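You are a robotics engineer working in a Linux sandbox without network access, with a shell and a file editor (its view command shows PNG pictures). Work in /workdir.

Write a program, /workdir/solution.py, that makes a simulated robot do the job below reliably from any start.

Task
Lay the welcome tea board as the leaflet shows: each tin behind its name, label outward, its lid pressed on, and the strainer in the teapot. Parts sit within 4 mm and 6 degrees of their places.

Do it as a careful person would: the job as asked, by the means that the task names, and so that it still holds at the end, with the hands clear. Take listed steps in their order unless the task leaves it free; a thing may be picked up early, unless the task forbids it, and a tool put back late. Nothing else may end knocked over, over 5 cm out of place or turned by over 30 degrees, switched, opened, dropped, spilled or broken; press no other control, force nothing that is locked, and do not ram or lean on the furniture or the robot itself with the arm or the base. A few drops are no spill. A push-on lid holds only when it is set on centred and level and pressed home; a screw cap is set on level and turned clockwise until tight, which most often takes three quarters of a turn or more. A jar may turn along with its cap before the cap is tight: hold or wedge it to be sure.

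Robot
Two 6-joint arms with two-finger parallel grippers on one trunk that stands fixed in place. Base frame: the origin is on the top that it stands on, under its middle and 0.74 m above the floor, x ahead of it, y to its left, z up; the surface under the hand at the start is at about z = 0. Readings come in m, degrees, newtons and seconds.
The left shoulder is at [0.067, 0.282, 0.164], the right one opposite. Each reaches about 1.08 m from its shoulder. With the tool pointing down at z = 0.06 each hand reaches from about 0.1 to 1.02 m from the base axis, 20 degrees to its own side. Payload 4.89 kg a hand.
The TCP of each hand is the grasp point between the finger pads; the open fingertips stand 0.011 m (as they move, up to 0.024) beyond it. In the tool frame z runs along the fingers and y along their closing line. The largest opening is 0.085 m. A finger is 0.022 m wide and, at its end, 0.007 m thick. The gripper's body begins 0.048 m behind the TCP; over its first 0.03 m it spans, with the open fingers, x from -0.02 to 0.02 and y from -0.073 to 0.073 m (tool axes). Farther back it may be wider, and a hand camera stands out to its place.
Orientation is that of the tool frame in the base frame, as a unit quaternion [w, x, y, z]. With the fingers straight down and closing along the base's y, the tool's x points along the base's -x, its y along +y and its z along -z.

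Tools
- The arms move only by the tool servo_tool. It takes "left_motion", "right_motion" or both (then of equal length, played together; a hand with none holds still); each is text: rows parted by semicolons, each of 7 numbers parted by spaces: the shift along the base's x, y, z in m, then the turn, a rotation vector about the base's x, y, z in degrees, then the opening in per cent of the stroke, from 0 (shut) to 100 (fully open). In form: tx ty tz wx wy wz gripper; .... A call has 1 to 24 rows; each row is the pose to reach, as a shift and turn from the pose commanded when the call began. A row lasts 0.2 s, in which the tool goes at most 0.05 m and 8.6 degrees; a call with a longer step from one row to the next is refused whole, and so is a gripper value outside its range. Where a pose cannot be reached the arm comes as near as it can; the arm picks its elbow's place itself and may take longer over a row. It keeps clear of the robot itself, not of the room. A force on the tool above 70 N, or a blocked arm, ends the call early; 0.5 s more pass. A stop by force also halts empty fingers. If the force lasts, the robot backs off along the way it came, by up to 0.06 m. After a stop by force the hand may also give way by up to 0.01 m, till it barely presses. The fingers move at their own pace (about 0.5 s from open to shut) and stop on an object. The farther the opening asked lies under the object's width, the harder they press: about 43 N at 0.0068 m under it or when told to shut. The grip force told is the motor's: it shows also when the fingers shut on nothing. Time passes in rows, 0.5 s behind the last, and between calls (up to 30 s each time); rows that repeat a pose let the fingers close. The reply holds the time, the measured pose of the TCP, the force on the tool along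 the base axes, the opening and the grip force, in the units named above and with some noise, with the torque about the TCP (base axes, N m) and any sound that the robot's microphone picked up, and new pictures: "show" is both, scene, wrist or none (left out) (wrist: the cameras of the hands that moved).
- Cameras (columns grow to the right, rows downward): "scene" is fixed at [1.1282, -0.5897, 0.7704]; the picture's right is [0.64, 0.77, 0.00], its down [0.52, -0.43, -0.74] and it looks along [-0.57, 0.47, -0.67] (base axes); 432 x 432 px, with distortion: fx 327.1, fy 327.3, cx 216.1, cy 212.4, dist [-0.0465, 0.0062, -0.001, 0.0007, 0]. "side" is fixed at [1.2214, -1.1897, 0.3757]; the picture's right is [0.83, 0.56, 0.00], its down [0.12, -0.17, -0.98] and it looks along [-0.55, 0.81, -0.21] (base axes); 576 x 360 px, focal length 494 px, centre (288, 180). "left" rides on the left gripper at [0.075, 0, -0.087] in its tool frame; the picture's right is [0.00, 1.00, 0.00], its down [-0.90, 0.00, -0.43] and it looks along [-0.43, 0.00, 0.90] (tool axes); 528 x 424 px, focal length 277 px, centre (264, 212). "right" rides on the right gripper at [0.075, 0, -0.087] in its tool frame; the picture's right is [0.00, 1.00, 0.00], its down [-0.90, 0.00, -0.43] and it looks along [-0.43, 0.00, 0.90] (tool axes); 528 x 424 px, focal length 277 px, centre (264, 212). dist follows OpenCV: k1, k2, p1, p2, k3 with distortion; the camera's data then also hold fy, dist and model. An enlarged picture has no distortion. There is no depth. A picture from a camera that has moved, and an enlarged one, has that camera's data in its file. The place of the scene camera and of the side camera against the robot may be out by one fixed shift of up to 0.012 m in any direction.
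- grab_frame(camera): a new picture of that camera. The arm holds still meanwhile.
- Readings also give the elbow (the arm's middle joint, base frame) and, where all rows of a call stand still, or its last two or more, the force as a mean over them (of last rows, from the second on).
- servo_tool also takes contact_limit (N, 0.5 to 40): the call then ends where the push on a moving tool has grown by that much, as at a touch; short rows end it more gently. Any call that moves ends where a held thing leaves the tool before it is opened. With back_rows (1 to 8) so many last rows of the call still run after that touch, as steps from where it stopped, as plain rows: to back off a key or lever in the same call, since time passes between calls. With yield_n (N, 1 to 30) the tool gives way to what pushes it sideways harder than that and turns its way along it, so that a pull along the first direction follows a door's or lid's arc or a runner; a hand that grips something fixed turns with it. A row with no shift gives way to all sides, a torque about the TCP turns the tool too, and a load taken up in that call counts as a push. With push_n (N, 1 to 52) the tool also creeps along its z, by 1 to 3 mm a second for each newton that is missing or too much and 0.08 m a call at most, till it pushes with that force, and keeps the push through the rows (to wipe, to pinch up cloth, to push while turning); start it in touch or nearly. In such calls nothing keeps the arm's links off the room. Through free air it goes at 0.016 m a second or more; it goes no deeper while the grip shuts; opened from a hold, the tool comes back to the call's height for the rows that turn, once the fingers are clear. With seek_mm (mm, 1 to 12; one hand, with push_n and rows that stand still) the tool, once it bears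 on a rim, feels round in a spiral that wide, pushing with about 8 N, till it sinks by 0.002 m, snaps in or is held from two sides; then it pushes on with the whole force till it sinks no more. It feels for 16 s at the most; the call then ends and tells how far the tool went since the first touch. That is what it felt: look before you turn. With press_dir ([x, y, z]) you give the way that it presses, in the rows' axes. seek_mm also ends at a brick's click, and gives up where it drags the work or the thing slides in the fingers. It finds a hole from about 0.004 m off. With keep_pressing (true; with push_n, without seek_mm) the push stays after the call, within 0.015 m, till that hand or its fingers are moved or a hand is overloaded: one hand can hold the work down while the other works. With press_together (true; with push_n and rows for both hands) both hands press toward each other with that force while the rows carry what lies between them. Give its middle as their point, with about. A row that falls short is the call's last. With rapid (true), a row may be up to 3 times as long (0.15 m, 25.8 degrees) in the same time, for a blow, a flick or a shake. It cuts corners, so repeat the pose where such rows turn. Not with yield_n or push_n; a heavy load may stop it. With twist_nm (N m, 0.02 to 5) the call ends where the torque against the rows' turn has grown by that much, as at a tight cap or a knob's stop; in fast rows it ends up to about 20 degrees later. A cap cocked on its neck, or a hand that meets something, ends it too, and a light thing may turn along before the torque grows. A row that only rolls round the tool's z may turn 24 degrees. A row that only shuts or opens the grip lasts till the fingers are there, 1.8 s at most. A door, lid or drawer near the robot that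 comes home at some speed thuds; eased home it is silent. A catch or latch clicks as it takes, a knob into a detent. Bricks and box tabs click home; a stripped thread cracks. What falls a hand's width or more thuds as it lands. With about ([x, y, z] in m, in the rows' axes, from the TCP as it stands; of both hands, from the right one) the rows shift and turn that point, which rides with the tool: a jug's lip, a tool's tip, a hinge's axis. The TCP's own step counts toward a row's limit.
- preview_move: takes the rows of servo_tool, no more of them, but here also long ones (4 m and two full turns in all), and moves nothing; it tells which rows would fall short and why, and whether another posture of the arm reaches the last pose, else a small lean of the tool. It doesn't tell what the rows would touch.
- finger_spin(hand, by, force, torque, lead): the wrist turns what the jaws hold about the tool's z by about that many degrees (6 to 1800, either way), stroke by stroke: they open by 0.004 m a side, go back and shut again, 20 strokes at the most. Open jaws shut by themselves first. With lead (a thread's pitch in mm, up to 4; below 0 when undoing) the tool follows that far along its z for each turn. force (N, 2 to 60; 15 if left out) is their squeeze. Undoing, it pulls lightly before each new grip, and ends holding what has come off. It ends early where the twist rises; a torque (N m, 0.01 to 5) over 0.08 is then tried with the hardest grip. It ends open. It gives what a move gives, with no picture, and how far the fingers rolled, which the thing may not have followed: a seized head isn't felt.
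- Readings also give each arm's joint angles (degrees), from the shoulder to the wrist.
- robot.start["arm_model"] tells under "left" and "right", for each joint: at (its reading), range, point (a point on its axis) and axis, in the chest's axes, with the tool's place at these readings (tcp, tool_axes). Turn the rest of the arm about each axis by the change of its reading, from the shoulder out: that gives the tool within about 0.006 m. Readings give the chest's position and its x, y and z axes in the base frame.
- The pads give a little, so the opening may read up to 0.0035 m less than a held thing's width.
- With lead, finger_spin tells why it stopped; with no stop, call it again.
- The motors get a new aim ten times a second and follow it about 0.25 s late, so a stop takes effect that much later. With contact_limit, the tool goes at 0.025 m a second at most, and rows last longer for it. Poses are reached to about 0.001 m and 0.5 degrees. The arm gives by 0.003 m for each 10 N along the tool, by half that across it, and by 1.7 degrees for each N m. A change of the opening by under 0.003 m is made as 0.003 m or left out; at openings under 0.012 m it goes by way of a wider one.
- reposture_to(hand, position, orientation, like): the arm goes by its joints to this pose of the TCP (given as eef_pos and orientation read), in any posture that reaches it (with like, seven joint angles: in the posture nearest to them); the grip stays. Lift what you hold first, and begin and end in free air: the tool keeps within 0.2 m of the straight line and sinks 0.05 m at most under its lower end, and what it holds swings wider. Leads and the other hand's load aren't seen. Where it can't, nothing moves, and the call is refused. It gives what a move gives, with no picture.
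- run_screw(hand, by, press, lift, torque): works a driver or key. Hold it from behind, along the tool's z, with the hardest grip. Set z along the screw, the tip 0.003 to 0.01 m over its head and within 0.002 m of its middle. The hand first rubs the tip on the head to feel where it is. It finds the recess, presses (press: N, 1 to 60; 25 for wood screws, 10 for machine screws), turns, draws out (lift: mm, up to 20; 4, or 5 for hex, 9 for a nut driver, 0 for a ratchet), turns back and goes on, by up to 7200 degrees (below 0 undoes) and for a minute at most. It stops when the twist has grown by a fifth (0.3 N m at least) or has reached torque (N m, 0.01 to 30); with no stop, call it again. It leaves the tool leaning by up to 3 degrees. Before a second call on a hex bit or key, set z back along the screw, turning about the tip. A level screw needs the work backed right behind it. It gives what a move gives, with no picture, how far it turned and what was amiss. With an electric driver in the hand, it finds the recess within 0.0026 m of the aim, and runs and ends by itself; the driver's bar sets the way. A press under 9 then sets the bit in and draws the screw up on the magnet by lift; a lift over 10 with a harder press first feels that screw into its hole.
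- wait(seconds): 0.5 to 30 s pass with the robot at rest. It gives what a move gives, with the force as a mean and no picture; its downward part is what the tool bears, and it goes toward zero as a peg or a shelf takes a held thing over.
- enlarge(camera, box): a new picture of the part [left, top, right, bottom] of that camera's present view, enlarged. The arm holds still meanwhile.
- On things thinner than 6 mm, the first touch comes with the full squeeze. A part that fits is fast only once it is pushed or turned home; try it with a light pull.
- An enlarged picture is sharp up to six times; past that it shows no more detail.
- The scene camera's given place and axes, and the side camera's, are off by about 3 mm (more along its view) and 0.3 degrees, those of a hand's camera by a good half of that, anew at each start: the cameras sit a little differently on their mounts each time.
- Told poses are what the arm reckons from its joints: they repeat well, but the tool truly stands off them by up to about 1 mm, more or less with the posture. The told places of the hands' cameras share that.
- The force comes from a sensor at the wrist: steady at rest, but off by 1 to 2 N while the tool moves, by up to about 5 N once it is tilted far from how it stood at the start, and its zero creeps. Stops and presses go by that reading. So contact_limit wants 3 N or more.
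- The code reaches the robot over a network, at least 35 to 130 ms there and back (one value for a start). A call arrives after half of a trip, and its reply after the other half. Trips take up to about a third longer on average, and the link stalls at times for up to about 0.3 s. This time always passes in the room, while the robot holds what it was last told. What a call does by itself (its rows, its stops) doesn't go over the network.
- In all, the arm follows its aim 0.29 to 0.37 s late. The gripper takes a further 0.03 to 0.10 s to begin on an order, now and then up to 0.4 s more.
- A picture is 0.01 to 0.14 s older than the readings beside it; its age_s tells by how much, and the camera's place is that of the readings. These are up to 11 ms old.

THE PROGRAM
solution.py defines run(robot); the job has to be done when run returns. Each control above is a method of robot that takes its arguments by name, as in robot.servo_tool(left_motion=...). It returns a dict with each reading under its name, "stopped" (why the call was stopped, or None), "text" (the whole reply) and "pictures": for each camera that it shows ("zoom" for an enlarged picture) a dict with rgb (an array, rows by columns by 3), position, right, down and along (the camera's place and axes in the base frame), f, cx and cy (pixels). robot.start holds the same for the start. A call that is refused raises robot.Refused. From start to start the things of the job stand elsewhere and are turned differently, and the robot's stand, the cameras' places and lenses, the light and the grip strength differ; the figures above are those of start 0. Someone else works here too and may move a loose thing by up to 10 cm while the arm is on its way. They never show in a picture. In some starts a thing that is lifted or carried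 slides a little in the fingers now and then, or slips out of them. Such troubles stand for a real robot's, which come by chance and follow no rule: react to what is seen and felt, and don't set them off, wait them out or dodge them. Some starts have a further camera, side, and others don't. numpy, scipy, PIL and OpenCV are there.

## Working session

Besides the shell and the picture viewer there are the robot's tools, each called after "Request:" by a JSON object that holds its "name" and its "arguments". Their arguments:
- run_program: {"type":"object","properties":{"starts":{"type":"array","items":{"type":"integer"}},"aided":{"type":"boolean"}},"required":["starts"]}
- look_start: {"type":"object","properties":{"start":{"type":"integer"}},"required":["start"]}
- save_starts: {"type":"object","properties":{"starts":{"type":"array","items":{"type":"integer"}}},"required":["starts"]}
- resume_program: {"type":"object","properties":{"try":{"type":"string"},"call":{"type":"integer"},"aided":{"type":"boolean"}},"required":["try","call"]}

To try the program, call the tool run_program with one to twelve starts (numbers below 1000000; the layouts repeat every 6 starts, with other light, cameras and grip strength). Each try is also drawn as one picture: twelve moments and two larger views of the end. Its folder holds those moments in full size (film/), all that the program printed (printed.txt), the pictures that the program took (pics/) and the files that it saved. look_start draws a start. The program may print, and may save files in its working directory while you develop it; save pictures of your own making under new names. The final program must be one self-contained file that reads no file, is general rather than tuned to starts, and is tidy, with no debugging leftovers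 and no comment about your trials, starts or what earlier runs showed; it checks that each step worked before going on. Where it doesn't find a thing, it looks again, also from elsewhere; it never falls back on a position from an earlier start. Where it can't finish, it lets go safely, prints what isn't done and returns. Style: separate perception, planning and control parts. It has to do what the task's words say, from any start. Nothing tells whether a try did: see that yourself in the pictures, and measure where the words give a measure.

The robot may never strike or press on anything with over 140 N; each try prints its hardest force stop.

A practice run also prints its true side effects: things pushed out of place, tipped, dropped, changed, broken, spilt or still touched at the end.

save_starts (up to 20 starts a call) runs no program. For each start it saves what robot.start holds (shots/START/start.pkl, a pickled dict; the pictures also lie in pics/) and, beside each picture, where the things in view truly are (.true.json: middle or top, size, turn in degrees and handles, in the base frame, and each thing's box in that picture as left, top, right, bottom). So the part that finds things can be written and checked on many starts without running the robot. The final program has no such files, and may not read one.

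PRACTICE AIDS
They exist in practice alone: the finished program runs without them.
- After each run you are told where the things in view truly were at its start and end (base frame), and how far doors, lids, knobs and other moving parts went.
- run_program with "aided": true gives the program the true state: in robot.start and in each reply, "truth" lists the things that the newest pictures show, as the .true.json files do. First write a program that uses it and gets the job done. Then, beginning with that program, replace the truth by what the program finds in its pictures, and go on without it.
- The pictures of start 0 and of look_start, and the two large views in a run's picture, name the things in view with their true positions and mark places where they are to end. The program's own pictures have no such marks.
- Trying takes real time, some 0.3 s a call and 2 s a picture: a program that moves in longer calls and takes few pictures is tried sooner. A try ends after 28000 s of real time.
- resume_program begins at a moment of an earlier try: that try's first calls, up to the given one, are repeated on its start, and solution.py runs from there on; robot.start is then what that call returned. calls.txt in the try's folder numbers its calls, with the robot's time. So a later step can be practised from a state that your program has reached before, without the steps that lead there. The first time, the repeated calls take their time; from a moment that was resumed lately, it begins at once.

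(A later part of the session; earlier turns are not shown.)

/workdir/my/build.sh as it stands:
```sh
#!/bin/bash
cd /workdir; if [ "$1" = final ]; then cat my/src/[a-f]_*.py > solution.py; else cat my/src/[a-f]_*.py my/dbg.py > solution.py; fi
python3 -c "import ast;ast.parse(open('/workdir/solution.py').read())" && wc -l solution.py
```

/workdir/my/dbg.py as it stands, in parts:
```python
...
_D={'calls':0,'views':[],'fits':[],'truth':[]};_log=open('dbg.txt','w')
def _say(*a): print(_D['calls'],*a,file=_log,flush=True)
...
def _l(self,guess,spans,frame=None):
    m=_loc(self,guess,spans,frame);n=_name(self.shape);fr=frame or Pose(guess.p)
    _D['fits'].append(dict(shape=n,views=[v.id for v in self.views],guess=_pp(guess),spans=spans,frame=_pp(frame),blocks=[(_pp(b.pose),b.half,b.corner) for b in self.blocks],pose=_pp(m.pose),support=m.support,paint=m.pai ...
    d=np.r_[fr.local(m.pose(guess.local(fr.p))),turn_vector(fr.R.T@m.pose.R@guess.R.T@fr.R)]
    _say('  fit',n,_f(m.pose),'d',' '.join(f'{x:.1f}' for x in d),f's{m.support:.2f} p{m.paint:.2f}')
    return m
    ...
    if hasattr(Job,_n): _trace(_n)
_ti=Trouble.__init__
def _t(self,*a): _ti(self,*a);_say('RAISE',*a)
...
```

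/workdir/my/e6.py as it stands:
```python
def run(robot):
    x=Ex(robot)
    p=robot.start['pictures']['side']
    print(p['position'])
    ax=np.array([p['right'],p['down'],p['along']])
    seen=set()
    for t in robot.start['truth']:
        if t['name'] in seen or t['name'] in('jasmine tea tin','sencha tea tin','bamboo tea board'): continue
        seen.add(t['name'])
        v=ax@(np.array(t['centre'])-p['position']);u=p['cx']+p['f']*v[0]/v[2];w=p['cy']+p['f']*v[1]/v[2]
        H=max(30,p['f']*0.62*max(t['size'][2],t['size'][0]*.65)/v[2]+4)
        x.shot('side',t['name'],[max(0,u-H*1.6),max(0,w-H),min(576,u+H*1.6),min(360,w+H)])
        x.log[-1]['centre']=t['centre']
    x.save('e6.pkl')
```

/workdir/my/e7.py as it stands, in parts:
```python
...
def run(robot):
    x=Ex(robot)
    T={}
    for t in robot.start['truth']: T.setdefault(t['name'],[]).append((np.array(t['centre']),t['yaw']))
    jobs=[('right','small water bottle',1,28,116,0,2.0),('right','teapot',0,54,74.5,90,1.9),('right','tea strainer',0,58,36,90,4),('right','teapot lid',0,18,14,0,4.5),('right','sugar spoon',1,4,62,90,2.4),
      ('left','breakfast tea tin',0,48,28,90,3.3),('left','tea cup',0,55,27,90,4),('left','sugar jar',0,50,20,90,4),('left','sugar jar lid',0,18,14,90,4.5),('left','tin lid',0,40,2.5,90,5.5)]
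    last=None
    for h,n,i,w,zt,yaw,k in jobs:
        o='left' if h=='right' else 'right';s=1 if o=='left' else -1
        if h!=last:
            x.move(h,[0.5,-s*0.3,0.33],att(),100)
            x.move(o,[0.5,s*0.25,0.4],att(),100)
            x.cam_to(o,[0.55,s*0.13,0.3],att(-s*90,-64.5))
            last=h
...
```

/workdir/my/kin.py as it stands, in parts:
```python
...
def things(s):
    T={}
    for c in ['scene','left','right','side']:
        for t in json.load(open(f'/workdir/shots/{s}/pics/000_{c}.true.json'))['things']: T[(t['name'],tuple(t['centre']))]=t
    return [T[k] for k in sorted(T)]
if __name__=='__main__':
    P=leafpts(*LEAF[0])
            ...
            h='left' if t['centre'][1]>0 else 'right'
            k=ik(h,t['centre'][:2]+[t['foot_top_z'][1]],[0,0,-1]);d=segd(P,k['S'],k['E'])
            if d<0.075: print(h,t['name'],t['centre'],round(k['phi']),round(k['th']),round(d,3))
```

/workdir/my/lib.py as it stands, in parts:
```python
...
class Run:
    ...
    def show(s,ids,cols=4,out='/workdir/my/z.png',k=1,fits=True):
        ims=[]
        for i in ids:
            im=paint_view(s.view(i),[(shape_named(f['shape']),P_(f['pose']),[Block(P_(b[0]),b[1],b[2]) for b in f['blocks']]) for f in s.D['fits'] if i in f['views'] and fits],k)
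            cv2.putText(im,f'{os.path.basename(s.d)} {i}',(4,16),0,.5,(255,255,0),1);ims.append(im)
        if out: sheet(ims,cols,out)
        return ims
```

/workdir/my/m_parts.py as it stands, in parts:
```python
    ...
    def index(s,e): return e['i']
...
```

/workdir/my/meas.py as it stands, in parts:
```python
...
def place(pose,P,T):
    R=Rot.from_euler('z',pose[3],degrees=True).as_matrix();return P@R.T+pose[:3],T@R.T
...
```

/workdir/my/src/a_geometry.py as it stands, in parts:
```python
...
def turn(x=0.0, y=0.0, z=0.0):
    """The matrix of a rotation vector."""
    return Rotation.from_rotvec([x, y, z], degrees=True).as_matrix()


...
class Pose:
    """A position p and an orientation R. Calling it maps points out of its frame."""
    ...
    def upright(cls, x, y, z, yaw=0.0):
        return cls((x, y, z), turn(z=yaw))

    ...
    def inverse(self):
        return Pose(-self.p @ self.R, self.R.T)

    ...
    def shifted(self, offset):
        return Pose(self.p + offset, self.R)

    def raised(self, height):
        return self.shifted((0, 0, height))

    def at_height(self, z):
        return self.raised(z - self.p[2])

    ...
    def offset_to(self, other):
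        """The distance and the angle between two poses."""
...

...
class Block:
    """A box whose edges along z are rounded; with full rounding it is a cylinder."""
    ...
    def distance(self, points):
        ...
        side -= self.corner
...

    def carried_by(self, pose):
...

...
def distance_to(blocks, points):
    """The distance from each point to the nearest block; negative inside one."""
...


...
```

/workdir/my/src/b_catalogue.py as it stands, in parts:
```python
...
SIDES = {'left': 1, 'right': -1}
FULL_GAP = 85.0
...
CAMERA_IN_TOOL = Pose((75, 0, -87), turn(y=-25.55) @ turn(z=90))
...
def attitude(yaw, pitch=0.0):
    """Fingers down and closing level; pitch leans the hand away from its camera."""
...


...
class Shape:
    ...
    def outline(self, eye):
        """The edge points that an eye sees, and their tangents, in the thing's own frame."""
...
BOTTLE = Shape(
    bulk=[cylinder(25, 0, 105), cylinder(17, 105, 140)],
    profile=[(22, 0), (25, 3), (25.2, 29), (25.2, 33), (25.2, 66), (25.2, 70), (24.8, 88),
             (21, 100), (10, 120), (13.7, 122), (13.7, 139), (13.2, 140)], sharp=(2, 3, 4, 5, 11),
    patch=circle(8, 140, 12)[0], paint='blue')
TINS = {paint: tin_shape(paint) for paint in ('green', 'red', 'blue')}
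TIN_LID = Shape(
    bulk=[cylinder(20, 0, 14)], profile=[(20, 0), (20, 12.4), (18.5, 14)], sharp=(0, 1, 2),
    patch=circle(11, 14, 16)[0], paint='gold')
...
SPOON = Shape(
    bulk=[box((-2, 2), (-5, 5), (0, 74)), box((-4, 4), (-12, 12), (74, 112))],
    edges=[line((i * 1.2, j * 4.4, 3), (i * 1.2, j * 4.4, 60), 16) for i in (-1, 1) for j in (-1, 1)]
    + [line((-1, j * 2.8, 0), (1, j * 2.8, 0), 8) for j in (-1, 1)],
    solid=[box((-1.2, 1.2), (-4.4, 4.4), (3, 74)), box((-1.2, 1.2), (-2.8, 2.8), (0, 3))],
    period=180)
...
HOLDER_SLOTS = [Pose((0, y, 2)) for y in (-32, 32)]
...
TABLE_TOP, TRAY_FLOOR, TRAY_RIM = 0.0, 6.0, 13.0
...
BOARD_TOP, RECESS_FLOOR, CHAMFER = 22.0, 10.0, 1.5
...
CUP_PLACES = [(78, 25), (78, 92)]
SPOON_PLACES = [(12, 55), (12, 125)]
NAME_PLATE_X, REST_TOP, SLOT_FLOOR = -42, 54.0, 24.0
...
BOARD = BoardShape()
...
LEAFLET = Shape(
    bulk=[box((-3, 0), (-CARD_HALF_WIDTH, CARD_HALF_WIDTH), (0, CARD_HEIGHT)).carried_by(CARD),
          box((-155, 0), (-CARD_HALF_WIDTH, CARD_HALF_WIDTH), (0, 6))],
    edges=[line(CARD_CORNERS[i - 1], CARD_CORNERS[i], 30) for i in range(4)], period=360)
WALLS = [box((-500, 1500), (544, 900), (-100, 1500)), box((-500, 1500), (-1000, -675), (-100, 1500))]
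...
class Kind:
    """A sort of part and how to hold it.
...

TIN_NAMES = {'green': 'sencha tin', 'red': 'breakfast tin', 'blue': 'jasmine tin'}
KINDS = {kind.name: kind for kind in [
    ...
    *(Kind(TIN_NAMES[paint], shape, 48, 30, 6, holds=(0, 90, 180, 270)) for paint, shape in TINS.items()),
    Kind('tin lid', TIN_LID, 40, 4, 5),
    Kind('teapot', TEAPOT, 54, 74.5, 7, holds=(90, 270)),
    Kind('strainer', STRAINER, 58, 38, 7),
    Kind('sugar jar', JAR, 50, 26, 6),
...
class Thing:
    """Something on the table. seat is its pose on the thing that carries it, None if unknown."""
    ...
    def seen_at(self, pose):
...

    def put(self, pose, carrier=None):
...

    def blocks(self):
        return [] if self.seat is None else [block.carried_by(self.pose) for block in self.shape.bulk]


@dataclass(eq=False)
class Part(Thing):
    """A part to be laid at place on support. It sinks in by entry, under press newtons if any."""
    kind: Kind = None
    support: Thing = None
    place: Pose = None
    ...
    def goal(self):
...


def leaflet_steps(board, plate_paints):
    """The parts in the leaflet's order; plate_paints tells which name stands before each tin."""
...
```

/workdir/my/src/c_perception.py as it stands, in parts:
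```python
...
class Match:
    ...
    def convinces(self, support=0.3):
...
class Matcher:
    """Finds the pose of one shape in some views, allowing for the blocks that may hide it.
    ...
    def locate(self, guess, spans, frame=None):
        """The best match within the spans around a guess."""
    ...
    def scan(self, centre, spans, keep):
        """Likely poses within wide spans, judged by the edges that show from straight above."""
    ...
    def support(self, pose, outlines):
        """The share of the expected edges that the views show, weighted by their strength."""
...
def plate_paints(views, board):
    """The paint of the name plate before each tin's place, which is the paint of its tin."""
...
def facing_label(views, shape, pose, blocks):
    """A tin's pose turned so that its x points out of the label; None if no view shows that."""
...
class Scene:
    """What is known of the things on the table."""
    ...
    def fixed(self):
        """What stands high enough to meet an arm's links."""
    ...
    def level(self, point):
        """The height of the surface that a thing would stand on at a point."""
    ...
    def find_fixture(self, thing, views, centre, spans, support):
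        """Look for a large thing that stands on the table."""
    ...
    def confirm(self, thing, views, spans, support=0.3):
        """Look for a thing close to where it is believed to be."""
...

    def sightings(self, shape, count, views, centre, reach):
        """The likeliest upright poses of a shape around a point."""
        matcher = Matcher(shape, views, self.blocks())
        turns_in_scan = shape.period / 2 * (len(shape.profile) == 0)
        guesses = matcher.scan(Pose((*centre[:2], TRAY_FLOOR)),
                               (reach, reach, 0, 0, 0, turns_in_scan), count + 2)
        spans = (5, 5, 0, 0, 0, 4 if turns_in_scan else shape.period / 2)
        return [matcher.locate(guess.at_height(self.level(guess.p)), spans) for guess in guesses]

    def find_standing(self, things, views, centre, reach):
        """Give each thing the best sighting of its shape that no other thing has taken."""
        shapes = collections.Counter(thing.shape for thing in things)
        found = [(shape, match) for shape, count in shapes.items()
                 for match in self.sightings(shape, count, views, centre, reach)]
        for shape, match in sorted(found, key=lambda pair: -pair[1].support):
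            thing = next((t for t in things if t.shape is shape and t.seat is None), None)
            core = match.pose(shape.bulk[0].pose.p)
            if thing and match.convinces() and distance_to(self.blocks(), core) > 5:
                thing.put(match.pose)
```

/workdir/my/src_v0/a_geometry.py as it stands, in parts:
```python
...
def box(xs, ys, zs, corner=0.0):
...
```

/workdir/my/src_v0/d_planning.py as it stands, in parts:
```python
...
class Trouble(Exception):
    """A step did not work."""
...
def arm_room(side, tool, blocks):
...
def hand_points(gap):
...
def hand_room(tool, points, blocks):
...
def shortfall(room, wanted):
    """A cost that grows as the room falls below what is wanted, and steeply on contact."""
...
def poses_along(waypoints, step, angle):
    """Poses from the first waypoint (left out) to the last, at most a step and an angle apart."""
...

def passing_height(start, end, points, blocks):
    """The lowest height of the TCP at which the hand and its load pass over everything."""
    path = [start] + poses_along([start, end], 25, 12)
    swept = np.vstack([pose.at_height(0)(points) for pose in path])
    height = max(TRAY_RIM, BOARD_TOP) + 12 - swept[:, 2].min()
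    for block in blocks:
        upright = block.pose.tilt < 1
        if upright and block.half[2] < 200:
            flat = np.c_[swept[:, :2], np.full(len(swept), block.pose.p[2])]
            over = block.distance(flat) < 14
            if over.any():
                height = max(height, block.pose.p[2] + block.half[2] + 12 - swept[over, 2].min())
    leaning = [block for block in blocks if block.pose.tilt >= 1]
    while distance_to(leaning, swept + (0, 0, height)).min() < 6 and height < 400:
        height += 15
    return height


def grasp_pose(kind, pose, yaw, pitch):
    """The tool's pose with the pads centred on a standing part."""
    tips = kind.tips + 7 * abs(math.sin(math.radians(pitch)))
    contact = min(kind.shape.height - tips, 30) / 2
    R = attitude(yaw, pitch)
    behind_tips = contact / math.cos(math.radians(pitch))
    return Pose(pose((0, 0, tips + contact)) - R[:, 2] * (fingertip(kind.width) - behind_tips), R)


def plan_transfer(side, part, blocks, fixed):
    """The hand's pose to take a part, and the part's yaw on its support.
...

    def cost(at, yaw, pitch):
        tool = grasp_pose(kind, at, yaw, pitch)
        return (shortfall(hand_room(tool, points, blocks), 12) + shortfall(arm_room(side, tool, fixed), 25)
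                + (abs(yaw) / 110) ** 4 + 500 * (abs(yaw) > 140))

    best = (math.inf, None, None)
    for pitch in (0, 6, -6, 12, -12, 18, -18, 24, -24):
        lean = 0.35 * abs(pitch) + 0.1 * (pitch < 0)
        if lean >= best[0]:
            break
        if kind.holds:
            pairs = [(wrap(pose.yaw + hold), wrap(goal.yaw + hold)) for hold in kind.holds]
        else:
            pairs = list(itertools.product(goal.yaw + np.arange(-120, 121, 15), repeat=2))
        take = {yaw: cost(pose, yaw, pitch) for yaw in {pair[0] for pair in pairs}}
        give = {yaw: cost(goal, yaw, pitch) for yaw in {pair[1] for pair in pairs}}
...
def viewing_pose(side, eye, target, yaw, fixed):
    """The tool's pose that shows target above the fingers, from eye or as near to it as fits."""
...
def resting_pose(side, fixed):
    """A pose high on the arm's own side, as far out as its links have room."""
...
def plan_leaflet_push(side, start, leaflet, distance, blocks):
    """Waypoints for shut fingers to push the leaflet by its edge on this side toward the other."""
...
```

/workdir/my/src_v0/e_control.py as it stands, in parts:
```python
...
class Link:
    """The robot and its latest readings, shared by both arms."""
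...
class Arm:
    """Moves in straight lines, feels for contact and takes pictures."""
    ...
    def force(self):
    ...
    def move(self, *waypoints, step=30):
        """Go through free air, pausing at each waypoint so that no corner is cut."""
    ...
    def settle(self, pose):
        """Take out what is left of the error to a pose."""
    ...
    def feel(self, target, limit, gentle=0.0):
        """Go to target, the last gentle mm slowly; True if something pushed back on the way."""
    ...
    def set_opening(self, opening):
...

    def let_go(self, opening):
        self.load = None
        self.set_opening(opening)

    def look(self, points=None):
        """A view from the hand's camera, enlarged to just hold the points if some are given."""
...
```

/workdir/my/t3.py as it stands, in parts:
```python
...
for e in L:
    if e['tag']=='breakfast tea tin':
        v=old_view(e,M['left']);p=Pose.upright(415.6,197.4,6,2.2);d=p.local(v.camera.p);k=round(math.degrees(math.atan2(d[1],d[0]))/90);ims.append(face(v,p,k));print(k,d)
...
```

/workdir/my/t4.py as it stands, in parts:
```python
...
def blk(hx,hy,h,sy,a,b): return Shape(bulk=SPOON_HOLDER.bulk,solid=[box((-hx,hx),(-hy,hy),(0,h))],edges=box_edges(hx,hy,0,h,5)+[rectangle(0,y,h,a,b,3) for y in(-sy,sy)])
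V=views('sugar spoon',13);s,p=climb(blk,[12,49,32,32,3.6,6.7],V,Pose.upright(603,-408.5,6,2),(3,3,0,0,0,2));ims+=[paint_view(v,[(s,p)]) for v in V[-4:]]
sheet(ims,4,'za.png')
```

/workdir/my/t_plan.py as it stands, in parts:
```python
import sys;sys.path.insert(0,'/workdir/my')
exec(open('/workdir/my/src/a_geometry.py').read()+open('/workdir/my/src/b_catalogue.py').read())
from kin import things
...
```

```bash
cd /workdir/my; python3 - <<'EOF'
p='src/c_perception.py';s=open(p).read()
a=s.index("    def sightings(self")
s=s[:a]+'''    def sightings(self, shape, count, views, centre, reach):
        """The likeliest upright poses of a shape around a point."""
        matcher = Matcher(shape, views, self.blocks())
        turns_in_scan = shape.period / 2 * (len(shape.profile) == 0)
        guesses = matcher.scan(Pose((*centre[:2], TRAY_FLOOR)),
                               (reach, reach, 0, 0, 0, turns_in_scan), count + 2)
        spans = (5, 5, 0, 0, 0, 4 if turns_in_scan else shape.period / 2)
        return [matcher.locate(guess.at_height(self.level(guess.p)), spans) for guess in guesses]

    def missing(self):
        return [thing for thing in [self.holder] + self.parts if thing.seat is None]

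    def find_standing(self, surveys):
        """Give each missing thing the best sighting of its shape that overlaps nothing else.

        Each survey holds some views, and the centre and the reach of the area that they show.
        """
        shapes = collections.Counter(thing.shape for thing in self.missing() if thing.shape.paint)
        found = [(shape, match) for shape, count in shapes.items() for survey in surveys
                 for match in self.sightings(shape, count, *survey)]
        for shape, match in sorted(found, key=lambda pair: -pair[1].support):
            thing = next((thing for thing in self.missing() if thing.shape is shape), None)
            skin = match.pose(np.vstack([block.skin(8) for block in shape.bulk]))
            if thing and match.convinces(0.4) and distance_to(self.blocks(), skin).min() > -4:
                thing.put(match.pose)
'''
open(p,'w').write(s)

p='src/b_catalogue.py';s=open(p).read()
s=s.replace('''    def blocks(self):
        return [] if self.seat is None else [block.carried_by(self.pose) for block in self.shape.bulk]
''','''    def blocks(self):
        if self.seat is None:
            return []
        return [block.carried_by(self.pose) for block in self.shape.bulk]

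    def corners(self, margin):
        """Points that enclose the thing with a margin."""
        return np.vstack([Block(block.pose, block.half + margin).skin(1000) for block in self.blocks()])
''')
open(p,'w').write(s)

p='src/d_planning.py';s=open(p).read()
a=s.index("def passing_height");b=s.index("def grasp_pose")
s=s[:a]+'''def passing_height(start, end, points, blocks, margin=18):
    """The lowest height of the TCP at which the hand and its load pass over everything."""
    path = [start] + poses_along([start, end], 25, 12)
    swept = np.vstack([pose.at_height(0)(points) for pose in path])
    height = TRAY_RIM + margin - swept[:, 2].min()
    for block in blocks:
        if block.pose.tilt < 1:
            flat = np.c_[swept[:, :2], np.full(len(swept), block.pose.p[2])]
            over = block.distance(flat) < 12
            if over.any():
                height = max(height, block.pose.p[2] + block.half[2] + margin - swept[over, 2].min())
    leaning = [block for block in blocks if block.pose.tilt >= 1]
    while distance_to(leaning, swept + (0, 0, height)).min() < 6 and height < 400:
        height += 15
    return height


'''+s[b:]
open(p,'w').write(s)

p='src/e_control.py';s=open(p).read()
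s=s.replace('''    def let_go(self, opening):''','''    def grip(self):
        self.set_opening(0)

    def let_go(self, opening):''')
open(p,'w').write(s)
EOF
cat > src/f_job.py <<'EOF'


# ======================================================================================
# The job
# ======================================================================================

def square_around(centre, half_x, half_y, heights=(0,)):
    return centre + np.array([(i * half_x, j * half_y, z)
                              for i in (-1, 1) for j in (-1, 1) for z in heights])


class Job:
    ATTEMPTS = 4
    CLEAR_HEIGHT = 190
    UNSEEN = [box((330, 750), (-600, 500), (0, 150))]

    def __init__(self, robot):
        link = Link(robot)
        self.arms = {side: Arm(link, side) for side in SIDES}
        self.scene = Scene()
        self.leaflet_home = None
        self.busy = None

    # ---- Moving about

    def use(self, side):
        """The arm on one side, with the other one out of its way."""
        if self.busy != side:
            self.park(next(arm for arm in self.arms.values() if arm.side != side))
        self.busy = side
        return self.arms[side]

    def park(self, arm, more=()):
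        self.travel(arm, resting_pose(arm.side, self.scene.fixed() + list(more)))

    def travel(self, arm, target):
        """Go up, across and down."""
        start = arm.pose
        height = passing_height(start, target, arm.outline(), self.scene.blocks(arm.load))
        if arm.load is None and start.offset_to(target.at_height(start.p[2]))[0] > 20:
            height = max(height, self.CLEAR_HEIGHT)
        arm.move(start.at_height(max(start.p[2], height)),
                 target.at_height(max(target.p[2], height)), target)

    def look_at(self, arm, target, offset, yaw=0, points=None):
        self.travel(arm, viewing_pose(arm.side, target + offset, target, yaw, self.scene.fixed()))
        return arm.look(points)

    # ---- The leaflet, which the upper arms would meet unless it stands between them

    def find_leaflet(self, arm):
        R = attitude(0, 40)
        for eye in ((400, 80, 520), (470, 130, 520), (440, 30, 460)):
            arm.move(Pose(np.array(eye) * (1, SIDES[arm.side], 1) - R @ CAMERA_IN_TOOL.p, R))
            if self.scene.find_fixture(self.scene.leaflet, [arm.look()], Pose((280, 0, 0)),
                                       (90, 200, 0, 0, 0, 20), 0.5):
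                return
        raise Trouble('the leaflet is not to be seen')

    def push_leaflet(self, y, blocks):
        leaflet = self.scene.leaflet
        for _ in range(3):
            shift = (y - leaflet.pose.p[1]) / leaflet.pose.R[1, 1]
            if abs(shift) < 10:
                return
            arm, other = (self.arms[side] for side in sorted(SIDES, key=lambda s: SIDES[s] * shift))
            self.park(other, Thing(LEAFLET, leaflet.pose @ Pose((0, shift, 0))).blocks())
            self.busy = arm.side
            start = Pose((470, SIDES[arm.side] * 140, 350), attitude(0, 20))
            way_in, pushed, way_out = plan_leaflet_push(arm.side, start, leaflet.pose, abs(shift),
                                                        WALLS + blocks)
            self.travel(arm, start)
            arm.opening = 0.0
            arm.move(way_in[0])
            if not arm.feel(way_in[1], 6):
                arm.feel(pushed, 15)
            arm.move(*(pose.shifted(arm.pose.p - pushed.p) for pose in way_out), start)
            arm.opening = FULL_GAP
            self.find_leaflet(arm)
        raise Trouble('the leaflet does not slide')

    # ---- Finding things

    def find_board(self, arm):
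        for x, y, height in ((460, -60, 480), (520, -140, 420), (520, 60, 420)):
            centre = np.array([x, y, BOARD_TOP])
            view = self.look_at(arm, centre, (0, 0, height), points=square_around(centre, 200, 290))
            if self.scene.find_fixture(self.scene.board, [view], Pose((470, -50, 0)),
                                       (130, 200, 0, 0, 0, 30), 0.4):
                return view
        raise Trouble('the board is not to be seen')

    def calibrate(self, arm):
        """Learn how the hand's camera sits on its mount, from three views of the board."""
        for _ in range(3):
            views = [self.find_board(arm)]
            centre = self.scene.board.pose((0, 0, BOARD_TOP))
            views += [self.look_at(arm, centre, (0, 0, 290), yaw) for yaw in (90, -90)]
            match, correction = Matcher(BOARD, views).calibrate(self.scene.board.pose)
            supports = [Matcher(BOARD, [view]).locate(match.pose, [0] * 6).support for view in views]
            if min(supports) > 0.35:
                self.scene.board.put(match.pose)
                arm.mount = arm.mount @ correction
                return views
        raise Trouble(f'the {arm.side} camera does not agree with itself')

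    def survey(self, arm, centre, reach):
        points = square_around(centre, reach, reach, (0, 60))
        inward = -SIDES[arm.side]
        views = [self.look_at(arm, centre - (40, 0, 0), offset, points=points)
                 for offset in ((70, 40 * inward, 520), (190, 80 * inward, 430))]
        return views, centre, reach

    def read_label(self, tin, views):
        arm = self.arms[self.side_for(tin)]
        for offset in [None] + [tin.pose.R @ turn(z=yaw) @ (170, 0, 300) for yaw in range(0, 360, 90)]:
            if offset is not None:
                views = [self.look_at(self.use(arm.side), tin.pose.p, offset, points=tin.corners(30))]
            pose = facing_label(views, tin.shape, tin.pose, self.scene.blocks(tin))
            if pose:
                return tin.seen_at(pose)
        raise Trouble(f'the label of the {tin.kind.name} is not to be seen')

    def get_to_know_the_table(self):
        scene = self.scene
        self.find_leaflet(self.arms['right'])
        self.leaflet_home = scene.leaflet.pose
        self.push_leaflet(-3, self.UNSEEN)
        surveys = []
        for side in ('left', 'right'):
            arm = self.use(side)
            board_views = self.calibrate(arm)
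            centre = np.array([490, scene.board.pose.p[1] + SIDES[side] * 370, 0])
            surveys.append(self.survey(arm, centre, 220))
            scene.find_fixture(scene.trays[side], surveys[-1][0], Pose(centre),
                               (100, 100, 0, 0, 0, 30), 0.3)
        scene.parts = leaflet_steps(scene.board, plate_paints(board_views, scene.board.pose))
        scene.find_standing(surveys)
        if scene.holder.seat:
            spoons = [part for part in scene.parts if part.shape is SPOON]
            for spoon, slot in zip(spoons, HOLDER_SLOTS):
                spoon.put(scene.holder.pose @ slot, scene.holder)
        for part in scene.parts:
            if part.seat and part.shape is BOTTLE:
                part.seen_at(Pose.upright(*part.pose.p, scene.trays[self.side_for(part)].pose.yaw))
            if part.seat and part.shape in TINS.values():
                self.read_label(part, [view for views, _, _ in surveys for view in views])

    def side_for(self, part):
        return 'left' if part.pose.p[1] + part.goal.p[1] / 2 > -60 else 'right'

    # ---- Laying one part

    @staticmethod
    def hover(part, grasp):
        return grasp.raised(part.shape.height - part.kind.tips + 25)

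    def pick_up(self, arm, part):
        scene, kind = self.scene, part.kind
        anchor = part.carrier if part.shape is SPOON else part
        arm.opening = kind.opening
        for _ in range(3):
            grasp, yaw = plan_transfer(arm.side, part, scene.blocks(part, part.support), scene.fixed())
            self.travel(arm, self.hover(part, grasp))
            believed = part.pose
            if not scene.confirm(anchor, [arm.look(anchor.corners(22))], (12, 12, 0, 0, 0, 8)):
                raise Trouble(f'the {kind.name} is not where it was')
            if believed.offset_to(part.pose)[0] < 5:
                break
        grasp = part.pose @ believed.inverse() @ grasp
        part.place = Pose.upright(*part.place.p, 0 if kind.holds else yaw)
        arm.settle(self.hover(part, grasp))
        if arm.feel(grasp, 6):
            raise Trouble(f'the fingers met something at the {kind.name}')
        arm.grip()
        if not -4.5 < arm.gap - kind.width < 2.5:
            raise Trouble(f'the fingers closed to {arm.gap:.0f} mm on the {kind.name}')
        view = arm.look(part.corners(12))
        if not scene.confirm(part, [view], (5, 5, 0, 0, 0, 4), 0.25):
            raise Trouble(f'the {kind.name} is not between the fingers')
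        arm.load, arm.hold = part, arm.pose.inverse() @ part.pose
        self.measure_hold(arm, view, keep=False)
        arm.feel(arm.pose.raised(35 if part.shape is SPOON else 15), 20)

    def measure_hold(self, arm, view, keep=True):
        part = arm.load
        spans = (5, 1.5, 8, 2, 6, 4 * (part.shape.period > 0))
        match = Matcher(part.shape, [view]).locate(view.tool @ arm.hold, spans,
                                                   view.tool @ Pose((0, 0, 5)))
        if not match.convinces(0.25):
            raise Trouble(f'the {part.kind.name} is not to be seen in the hand')
        if keep:
            arm.hold = view.tool.inverse() @ match.pose
            part.put(match.pose)

    def confirm_support(self, part, view):
        board = self.scene.board
        if not self.scene.confirm(board, [view], (5, 5, 0, 0, 0, 1.5)):
            raise Trouble('the board is not where it was')
        if part.support is not board and not self.scene.confirm(part.support, [view], (4, 4, 0, 0, 0, 3)):
            raise Trouble(f'the {part.support.kind.name} is not where it was')

    def set_down(self, arm, part):
        def tool_at(height):
            return (part.goal @ arm.hold.inverse()).raised(height)

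        self.travel(arm, tool_at(part.entry + 30))
        view = arm.look()
        self.measure_hold(arm, view)
        self.confirm_support(part, view)
        arm.move(tool_at(part.entry + 6))
        arm.settle(tool_at(part.entry + 6))
        arm.feel(tool_at(-4), 5, gentle=part.entry + 10)
        if part.press:
            arm.feel(arm.pose.raised(-25), part.press, gentle=25)
        short = (arm.pose @ arm.hold).p[2] - part.goal.p[2]
        print(part.kind.name, 'short', round(short, 1), arm.force)
        part.put(arm.pose @ arm.hold, part.support)
        if arm.force[2] > 8:
            arm.move(arm.pose.raised(0.3 * (arm.force[2] - 4)))
        arm.let_go(part.kind.opening)
        arm.move(self.hover(part, arm.pose))

    def inspect(self, arm, part):
        view = arm.look()
        part.put(part.goal, part.support)
        self.confirm_support(part, view)
        self.scene.confirm(part, [view], (5, 5, 4, 0, 0, 6))
        part.laid = True

    def lay(self, part):
        arm = self.use(self.side_for(part))
        self.pick_up(arm, part)
        self.set_down(arm, part)
        self.inspect(arm, part)

    def finish(self):
        self.push_leaflet(self.leaflet_home.p[1], self.scene.blocks(self.scene.leaflet))
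        for arm in self.arms.values():
            self.park(arm)


def run(robot):
    job = Job(robot)
    job.get_to_know_the_table()
    for part in job.scene.parts:
        try:
            job.lay(part)
        except Trouble as trouble:
            print(trouble)
            arm = job.arms[job.busy]
            if arm.load:
                break
            arm.let_go(part.kind.opening)
            arm.move(arm.pose.raised(80))
    job.finish()
EOF
cat > mock.py <<'EOF'
"""plan check on the true layouts"""
from lib import *
import kin
LF=[(294,-79,4.4),(279,-121,0.4),(295,-112,3.7),(285,31,8.4),(278,31,-2.2),(294,-92,4.5)]
NAMES={'small water bottle':'bottle','sencha tea tin':'sencha tin','breakfast tea tin':'breakfast tin','jasmine tea tin':'jasmine tin','tea cup':'cup','tea strainer':'strainer','sugar jar lid':'jar lid','sugar spoon':'spoon'}
def scene(s,ly=-3):
    S=Scene();T=kin.things(s);x,y,a=LF[s];S.leaflet.put(Pose.upright(x,y,0,a)@Pose((0,ly-y,0)))
    def P(t): return Pose.upright(t['centre'][0]*1e3,t['centre'][1]*1e3,t['foot_top_z'][0]*1e3,t['yaw']-90)
    by=collections.defaultdict(list)
    for t in T: by[NAMES.get(t['name'],t['name'])].append(P(t))
    S.board.put(by['bamboo tea board'][0]);S.parts=leaflet_steps(S.board,('green','red','blue'))
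    l=by['tin lid'][0];l=Pose.upright(*l.p,by['sencha tin'][0].yaw);by['tin lid']=[l@Pose((0,74*i,0)) for i in range(3)]
    S.trays['left'].put((l@Pose((-117,74,0))).at_height(0));S.trays['right'].put((by['teapot'][0]@Pose((-21,-1,0))).at_height(0))
    S.holder.put(Pose.upright(*((by['spoon'][0].p+by['spoon'][1].p)/2-(0,0,2)),by['spoon'][0].yaw))
    for p in S.parts: p.put(by[p.kind.name].pop(0))
    return S
if __name__=='__main__':
  for s in range(6):
    S=scene(s);print('--',s)
    for p in S.parts:
        side=Job.side_for(None,p);t=time.time();B=S.blocks(p,p.support) if p.support is not S.board else S.blocks(p)
        g,yaw=plan_transfer(side,p,B,S.fixed());hold=g.inverse()@p.pose;p.place=Pose.upright(*p.place.p,0 if p.kind.holds else yaw);e=p.goal@hold.inverse()
        pts=hand_points(p.kind.opening);h=passing_height(g,e,np.vstack([pts]+[hold(b.skin(12)) for b in p.shape.bulk]),S.blocks(p))
        path=[g,g.at_height(max(h,190))]+poses_along([g.at_height(h),e.at_height(h)],30,10)+[e.at_height(max(h,190)),e]
        ar=[arm_room(side,q,S.fixed()) for q in path]
        pitch=math.degrees(math.asin((turn(z=-g.yaw)@g.R)[0,2]))
        if s==0 or min(ar)<18 or pitch or min(hand_room(g,pts,B),hand_room(e,pts,B))<7: print(f'{p.kind.name:14}{side:6} yaw {g.yaw:5.0f}>{e.yaw:5.0f} pitch {-pitch:3.0f} hand {hand_room(g,pts,B):3.0f} {hand_room(e,pts,B):3.0f} arm {ar[0]:3.0f} {ar[-1]:3.0f} min {min(ar):3.0f} h {h:.0f} {time.time()-t:.1f}s')
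        p.put(p.goal,p.support)
    for sd in SIDES:
        q=resting_pose(sd,S.fixed());x,y,a=LF[s];home=Thing(LEAFLET,Pose.upright(x,y,0,a)).blocks();w=resting_pose(sd,S.fixed()+home);print('  rest',sd,q.p,round(arm_room(sd,q,S.fixed())),w.p,round(arm_room(sd,w,S.fixed()+home)))
EOF
python3 mock.py
```

```text
-- 0
bottle        right  yaw    -6>   -5 pitch  -0 hand  73 100 arm  19 106 min  18 h 305 0.1s
bottle        right  yaw    -6>   -5 pitch  -0 hand  73  25 arm  49  90 min  49 h 181 0.1s
sencha tin    left   yaw   -91>  -95 pitch   6 hand  14  20 arm  22  79 min  22 h 145 0.1s
breakfast tin left   yaw    89>   85 pitch  -0 hand  11  20 arm  71  81 min  71 h 91 0.0s
jasmine tin   left   yaw    89>   85 pitch  -0 hand  11  20 arm  48  78 min  48 h 127 0.0s
tin lid       left   yaw    40>   40 pitch  -0 hand   3  16 arm  32  88 min  32 h 123 0.5s
tin lid       left   yaw    10>   25 pitch  -0 hand  14  13 arm  36  90 min  36 h 123 0.1s
tin lid       left   yaw    40>   40 pitch -24 hand   6  15 arm  37  94 min  37 h 124 0.5s
teapot        right  yaw    84>   85 pitch  -0 hand  28  52 arm  24  52 min  24 h 134 0.0s
strainer      right  yaw    -5>   -5 pitch  -0 hand  64  43 arm  25  53 min  25 h 167 0.1s
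cup           left   yaw    40>   40 pitch  -0 hand  19  15 arm  56  28 min  28 h 127 0.1s
cup           left   yaw    40>   40 pitch  -0 hand  20  10 arm  45  33 min  33 h 127 0.1s
sugar jar     left   yaw    55>   55 pitch -12 hand  24  12 arm  27  39 min  27 h 88 0.3s
jar lid       left   yaw    -1>   -1 pitch  -0 hand  43  14 arm  23  40 min  23 h 113 0.1s
teapot lid    right  yaw   -36>  -36 pitch  -0 hand  13  20 arm  21  57 min  21 h 177 0.1s
spoon         right  yaw    84>   85 pitch  -0 hand  33  32 arm  21  74 min  21 h 230 0.1s
spoon         right  yaw    84>   85 pitch  -0 hand  33  32 arm  21  69 min  21 h 240 0.1s
  rest left [450. 340. 330.] 33 [450. 340. 330.] 33
  rest right [ 450. -340.  330.] 55 [ 450. -340.  330.] 48
-- 1
bottle        right  yaw    -8>    1 pitch  -0 hand  73  84 arm  20 105 min  14 h 305 0.1s
sencha tin    left   yaw   -97>  -89 pitch   6 hand  12  20 arm  22  90 min  22 h 145 0.1s
tin lid       left   yaw    31>   31 pitch  -0 hand   3  12 arm  22  91 min  22 h 123 0.5s
tin lid       left   yaw    31>   46 pitch -24 hand   6  15 arm  25  49 min  25 h 124 0.4s
strainer      right  yaw     1>    1 pitch  -0 hand  59  43 arm  17  55 min  17 h 167 0.1s
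sugar jar     left   yaw    76>   61 pitch  -6 hand  27  15 arm  20  56 min  20 h 87 0.2s
teapot lid    right  yaw    52>   52 pitch   6 hand  13  19 arm  18  58 min  18 h 178 0.2s
  rest left [450. 340. 330.] 33 [450. 340. 330.] 33
  rest right [ 450. -340.  330.] 39 [ 450. -340.  330.] 20
-- 2
sencha tin    left   yaw   -95>  -86 pitch   6 hand  13  20 arm  26  89 min  26 h 145 0.1s
tin lid       left   yaw    34>   34 pitch  -0 hand   3  12 arm  28  92 min  28 h 123 0.5s
tin lid       left   yaw    34>   34 pitch -24 hand   7  12 arm  33  52 min  33 h 124 0.5s
sugar jar     left   yaw    64>   64 pitch  -6 hand  24  15 arm  23  51 min  23 h 87 0.2s
  rest left [450. 340. 330.] 33 [450. 340. 330.] 33
  rest right [ 450. -340.  330.] 54 [ 450. -340.  330.] 44
-- 3
tin lid       left   yaw     3>  -27 pitch  -0 hand   3  12 arm  38  87 min  38 h 123 0.5s
tin lid       left   yaw    33>   33 pitch -24 hand   6  12 arm  45  77 min  45 h 124 0.5s
sugar jar     left   yaw   -57>  -57 pitch  -0 hand  21  12 arm  18  45 min  18 h 87 0.1s
  rest left [450. 340. 330.] 33 [450. 310. 330.] 26
  rest right [ 450. -340.  330.] 68 [ 450. -340.  330.] 68
-- 4
bottle        right  yaw    -0>   -6 pitch  -0 hand  73 100 arm  21  85 min  16 h 305 0.1s
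tin lid       left   yaw     9>   24 pitch  -0 hand   3  12 arm  17  89 min  17 h 123 0.5s
tin lid       left   yaw    54>   54 pitch -24 hand   6  22 arm  21  94 min  21 h 124 0.5s
strainer      right  yaw    -6>   -6 pitch  -0 hand  60  43 arm  18  38 min  18 h 167 0.1s
sugar jar     left   yaw    69>   69 pitch  -6 hand  23  16 arm  22  30 min  22 h 87 0.2s
teapot lid    right  yaw   -30>  -30 pitch  -0 hand  13  20 arm  18  42 min  18 h 177 0.1s
  rest left [450. 340. 330.] 33 [450. 340. 330.] 32
  rest right [ 450. -340.  330.] 34 [ 450. -340.  330.] 34
-- 5
tin lid       left   yaw     2>  -28 pitch  -0 hand   3  12 arm  29  90 min  29 h 123 0.5s
tin lid       left   yaw    32>   32 pitch -24 hand   6  12 arm  36  71 min  36 h 124 0.5s
sugar jar     left   yaw   -58>  -58 pitch   6 hand  23  12 arm  25  38 min  25 h 87 0.2s
  rest left [450. 340. 330.] 33 [450. 340. 330.] 33
  rest right [ 450. -340.  330.] 55 [ 450. -340.  330.] 47
```

```bash
cd /workdir/my; python3 - <<'EOF'
p='src/b_catalogue.py';s=open(p).read()
s=s.replace("SPOON_PLACES = [(12, 55), (12, 125)]","SPOON_PLACES = [(12, 125), (12, 55)]")
s=s.replace("Kind('tin lid', TIN_LID, 40, 4, 5)","Kind('tin lid', TIN_LID, 40, 5, 4)")
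open(p,'w').write(s)
p='src/d_planning.py';s=open(p).read()
s=s.replace("shortfall(hand_room(tool, points, blocks), 12)","shortfall(hand_room(tool, points, blocks), 2 * kind.slack)")
s=s.replace("lean = 0.35 * abs(pitch)","lean = 0.4 * abs(pitch)")
s=s.replace('''def grasp_pose(''','''def take_nearest(part, parts):
    """Of the like parts that still wait, let this step take the one nearest to its place."""
    waiting = [other for other in parts if other.kind is part.kind and other.seat and not other.laid]
    nearest = min(waiting, key=lambda other: math.dist(other.pose.p, part.goal.p), default=part)
    (part.seat, part.carrier), (nearest.seat, nearest.carrier) = (
        (nearest.seat, nearest.carrier), (part.seat, part.carrier))


def grasp_pose(''')
open(p,'w').write(s)
p='src/f_job.py';s=open(p).read()
s=s.replace('''        arm = self.use(self.side_for(part))
        self.pick_up''','''        take_nearest(part, self.scene.parts)
        arm = self.use(self.side_for(part))
        self.pick_up''')
s=s.replace("scene.blocks(part, part.support), scene.fixed())","scene.blocks(part, part.support), scene.fixed())")
open(p,'w').write(s)
p='mock.py';s=open(p).read()
s=s.replace("        side=Job","        take_nearest(p,S.parts);side=Job").replace("p.put(p.goal,p.support)","p.put(p.goal,p.support);p.laid=True").replace("if s==0 or ","if ").replace("<7:","<4:")
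open(p,'w').write(s)
p='dbg.py';s=open(p).read()
s=s.replace("    _say('  fit',n,","    if m.support>.4 or not _D.get('quiet'): _say('  fit',n,")
s=s.replace("_ti=Trouble","""_fs=Scene.find_standing
def _q(self,*a):
    _D['quiet']=1
    try: return _fs(self,*a)
    finally: _D['quiet']=0
Scene.find_standing=_q
_ti=Trouble""")
open(p,'w').write(s)
EOF
python3 mock.py | grep -v rest; ./build.sh
```

```text
-- 0
bottle        right  yaw    -6>   -5 pitch  -0 hand  73  25 arm  19  90 min  18 h 216 0.1s
sencha tin    left   yaw   -91>  -95 pitch   6 hand  14  20 arm  22  79 min  22 h 145 0.1s
tin lid       left   yaw    40>   40 pitch  -0 hand   3  17 arm  32  88 min  32 h 124 0.3s
tin lid       left   yaw    40>   40 pitch -18 hand   6  17 arm  35  95 min  35 h 125 0.3s
sugar jar     left   yaw    55>   55 pitch -12 hand  24  12 arm  27  39 min  27 h 88 0.3s
-- 1
bottle        right  yaw    -8>    1 pitch  -0 hand  73  25 arm  20  79 min  14 h 216 0.1s
sencha tin    left   yaw   -97>  -89 pitch   6 hand  12  20 arm  22  90 min  22 h 145 0.1s
tin lid       left   yaw    31>   31 pitch  -0 hand   4  12 arm  22  91 min  22 h 124 0.3s
tin lid       left   yaw    31>   31 pitch  -6 hand   4  14 arm  25  88 min  25 h 125 0.3s
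strainer      right  yaw     1>    1 pitch  -0 hand  59  43 arm  17  55 min  17 h 167 0.1s
sugar jar     left   yaw    76>   61 pitch  -6 hand  27  15 arm  20  56 min  20 h 87 0.2s
teapot lid    right  yaw    52>   52 pitch   6 hand  13  19 arm  18  58 min  18 h 178 0.2s
-- 2
sencha tin    left   yaw   -95>  -86 pitch   6 hand  13  20 arm  26  89 min  26 h 145 0.1s
tin lid       left   yaw    34>   34 pitch  -0 hand   4  12 arm  28  92 min  28 h 124 0.3s
tin lid       left   yaw    34>   34 pitch  -6 hand   4  14 arm  27  96 min  27 h 125 0.4s
sugar jar     left   yaw    64>   64 pitch  -6 hand  24  15 arm  23  51 min  23 h 87 0.2s
-- 3
tin lid       left   yaw     3>  -27 pitch  -0 hand   4  12 arm  38  87 min  38 h 124 0.3s
tin lid       left   yaw     3>    3 pitch  -0 hand   4  12 arm  14  94 min  14 h 124 0.4s
sugar jar     left   yaw   -57>  -57 pitch  -0 hand  21  12 arm  18  45 min  18 h 87 0.1s
-- 4
bottle        right  yaw    -0>   -6 pitch  -0 hand  73  25 arm  21  72 min  16 h 216 0.1s
tin lid       left   yaw     9>   24 pitch  -0 hand   4  12 arm  17  89 min  17 h 124 0.3s
tin lid       left   yaw    39>   39 pitch -18 hand   5  17 arm  23  95 min  23 h 125 0.4s
strainer      right  yaw    -6>   -6 pitch  -0 hand  60  43 arm  18  38 min  18 h 167 0.1s
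sugar jar     left   yaw    69>   69 pitch  -6 hand  23  16 arm  22  30 min  22 h 87 0.2s
teapot lid    right  yaw   -45>  -45 pitch  -0 hand  16  20 arm  18  42 min  18 h 177 0.1s
-- 5
tin lid       left   yaw     2>  -28 pitch  -0 hand   4  12 arm  29  90 min  29 h 124 0.3s
tin lid       left   yaw    32>   32 pitch -18 hand   5  14 arm  37  93 min  37 h 125 0.4s
sugar jar     left   yaw   -58>  -58 pitch   6 hand  23  12 arm  25  38 min  25 h 87 0.2s
1536 solution.py
```

Request:
{"name": "run_program", "arguments": {"starts": [18], "aided": true}}

```text
start 18: the program ran to its end; ended at 539 s after 280 calls; force stops 0; side effects: none; picture: runs/012_start18/film.png
truly, at the start (base frame, m): bamboo tea board middle [0.494, -0.08, 0.027], turned 85.0 degrees; small water bottle middle [0.373, -0.503, 0.076], turned 84.0 degrees; small water bottle middle [0.389, -0.348, 0.076], turned 84.0 degrees; sencha tea tin middle [0.377, 0.391, 0.041], turned 89.0 degrees; breakfast tea tin middle [0.374, 0.235, 0.041], turned 89.0 degrees; jasmine tea tin middle [0.375, 0.313, 0.041], turned 89.0 degrees; teapot middle [0.517, -0.442, 0.047], turned 84.0 degrees; tea strainer middle [0.413, -0.429, 0.032], turned 84.0 degrees; teapot lid middle [0.599, -0.523, 0.022], turned 84.0 degrees; tea cup middle [0.456, 0.233, 0.032], turned 89.0 degrees; tea cup middle [0.457, 0.314, 0.032], turned 89.0 degrees; sugar jar middle [0.459, 0.393, 0.029], turned 89.0 degrees; sugar jar lid middle [0.537, 0.348, 0.022], turned 89.0 degrees; sugar spoon middle [0.604, -0.446, 0.064], turned 84.0 degrees; sugar spoon middle [0.611, -0.382, 0.064], turned 84.0 degrees; tin lid middle [0.605, 0.235, 0.013], turned 179.0 degrees
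truly, at the end (base frame, m): bamboo tea board middle [0.494, -0.08, 0.027], turned 85.0 degrees; small water bottle middle [0.402, -0.228, 0.08], turned 85.0 degrees; small water bottle middle [0.407, -0.148, 0.08], turned 85.0 degrees; sencha tea tin middle [0.415, -0.053, 0.045], turned 85.0 degrees; breakfast tea tin middle [0.422, 0.02, 0.05], turned 85.0 degrees; jasmine tea tin middle [0.375, 0.313, 0.041], turned 89.0 degrees; teapot middle [0.545, -0.197, 0.051], turned 85.0 degrees; tea strainer middle [0.544, -0.195, 0.076], turned 85.0 degrees; teapot lid middle [0.542, -0.194, 0.11], turned 85.0 degrees; tea cup middle [0.574, -0.061, 0.036], turned 88.0 degrees; tea cup middle [0.578, 0.006, 0.036], turned 90.0 degrees; sugar jar middle [0.585, 0.073, 0.033], turned 89.0 degrees; sugar jar lid middle [0.585, 0.073, 0.065], turned 89.0 degrees; sugar spoon middle [0.508, -0.026, 0.08], turned 85.0 degrees; sugar spoon middle [0.515, 0.043, 0.08], turned 82.0 degrees; tin lid middle [0.605, 0.235, 0.013], turned 179.0 degrees
bottle short 0.6 [ 0.7 -0.9 -0.7]
bottle short 0.2 [-0.2 -1.1 -0.6]
sencha tin short 0.5 [-0.6 -0.2  1.4]
breakfast tin short 10.3 [ 0.  -0.1  1.1]
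the jasmine tin is not between the fingers
the tin lid is not where it was
the tin lid is not where it was
the tin lid is not where it was
teapot short 0.8 [ 0.9 -1.3 -0.3]
strainer short -2.2 [ 0.8 -1.4  1.9]
cup short 0.2 [-0.6  0.4  0.6]
cup short 0.0 [-0.2  0.2  1. ]
sugar jar short 0.5 [-1.2  0.7  0.9]
jar lid short 0.0 [0.  0.  0.8]
the sugar jar is not where it was
teapot lid short -0.3 [-0.7 -1.5  2. ]
the strainer is not where it was
spoon short 27.8 [ 0.3 -1.4  0.4]
spoon short 17.3 [ 4.  -2.3  1.2]
```

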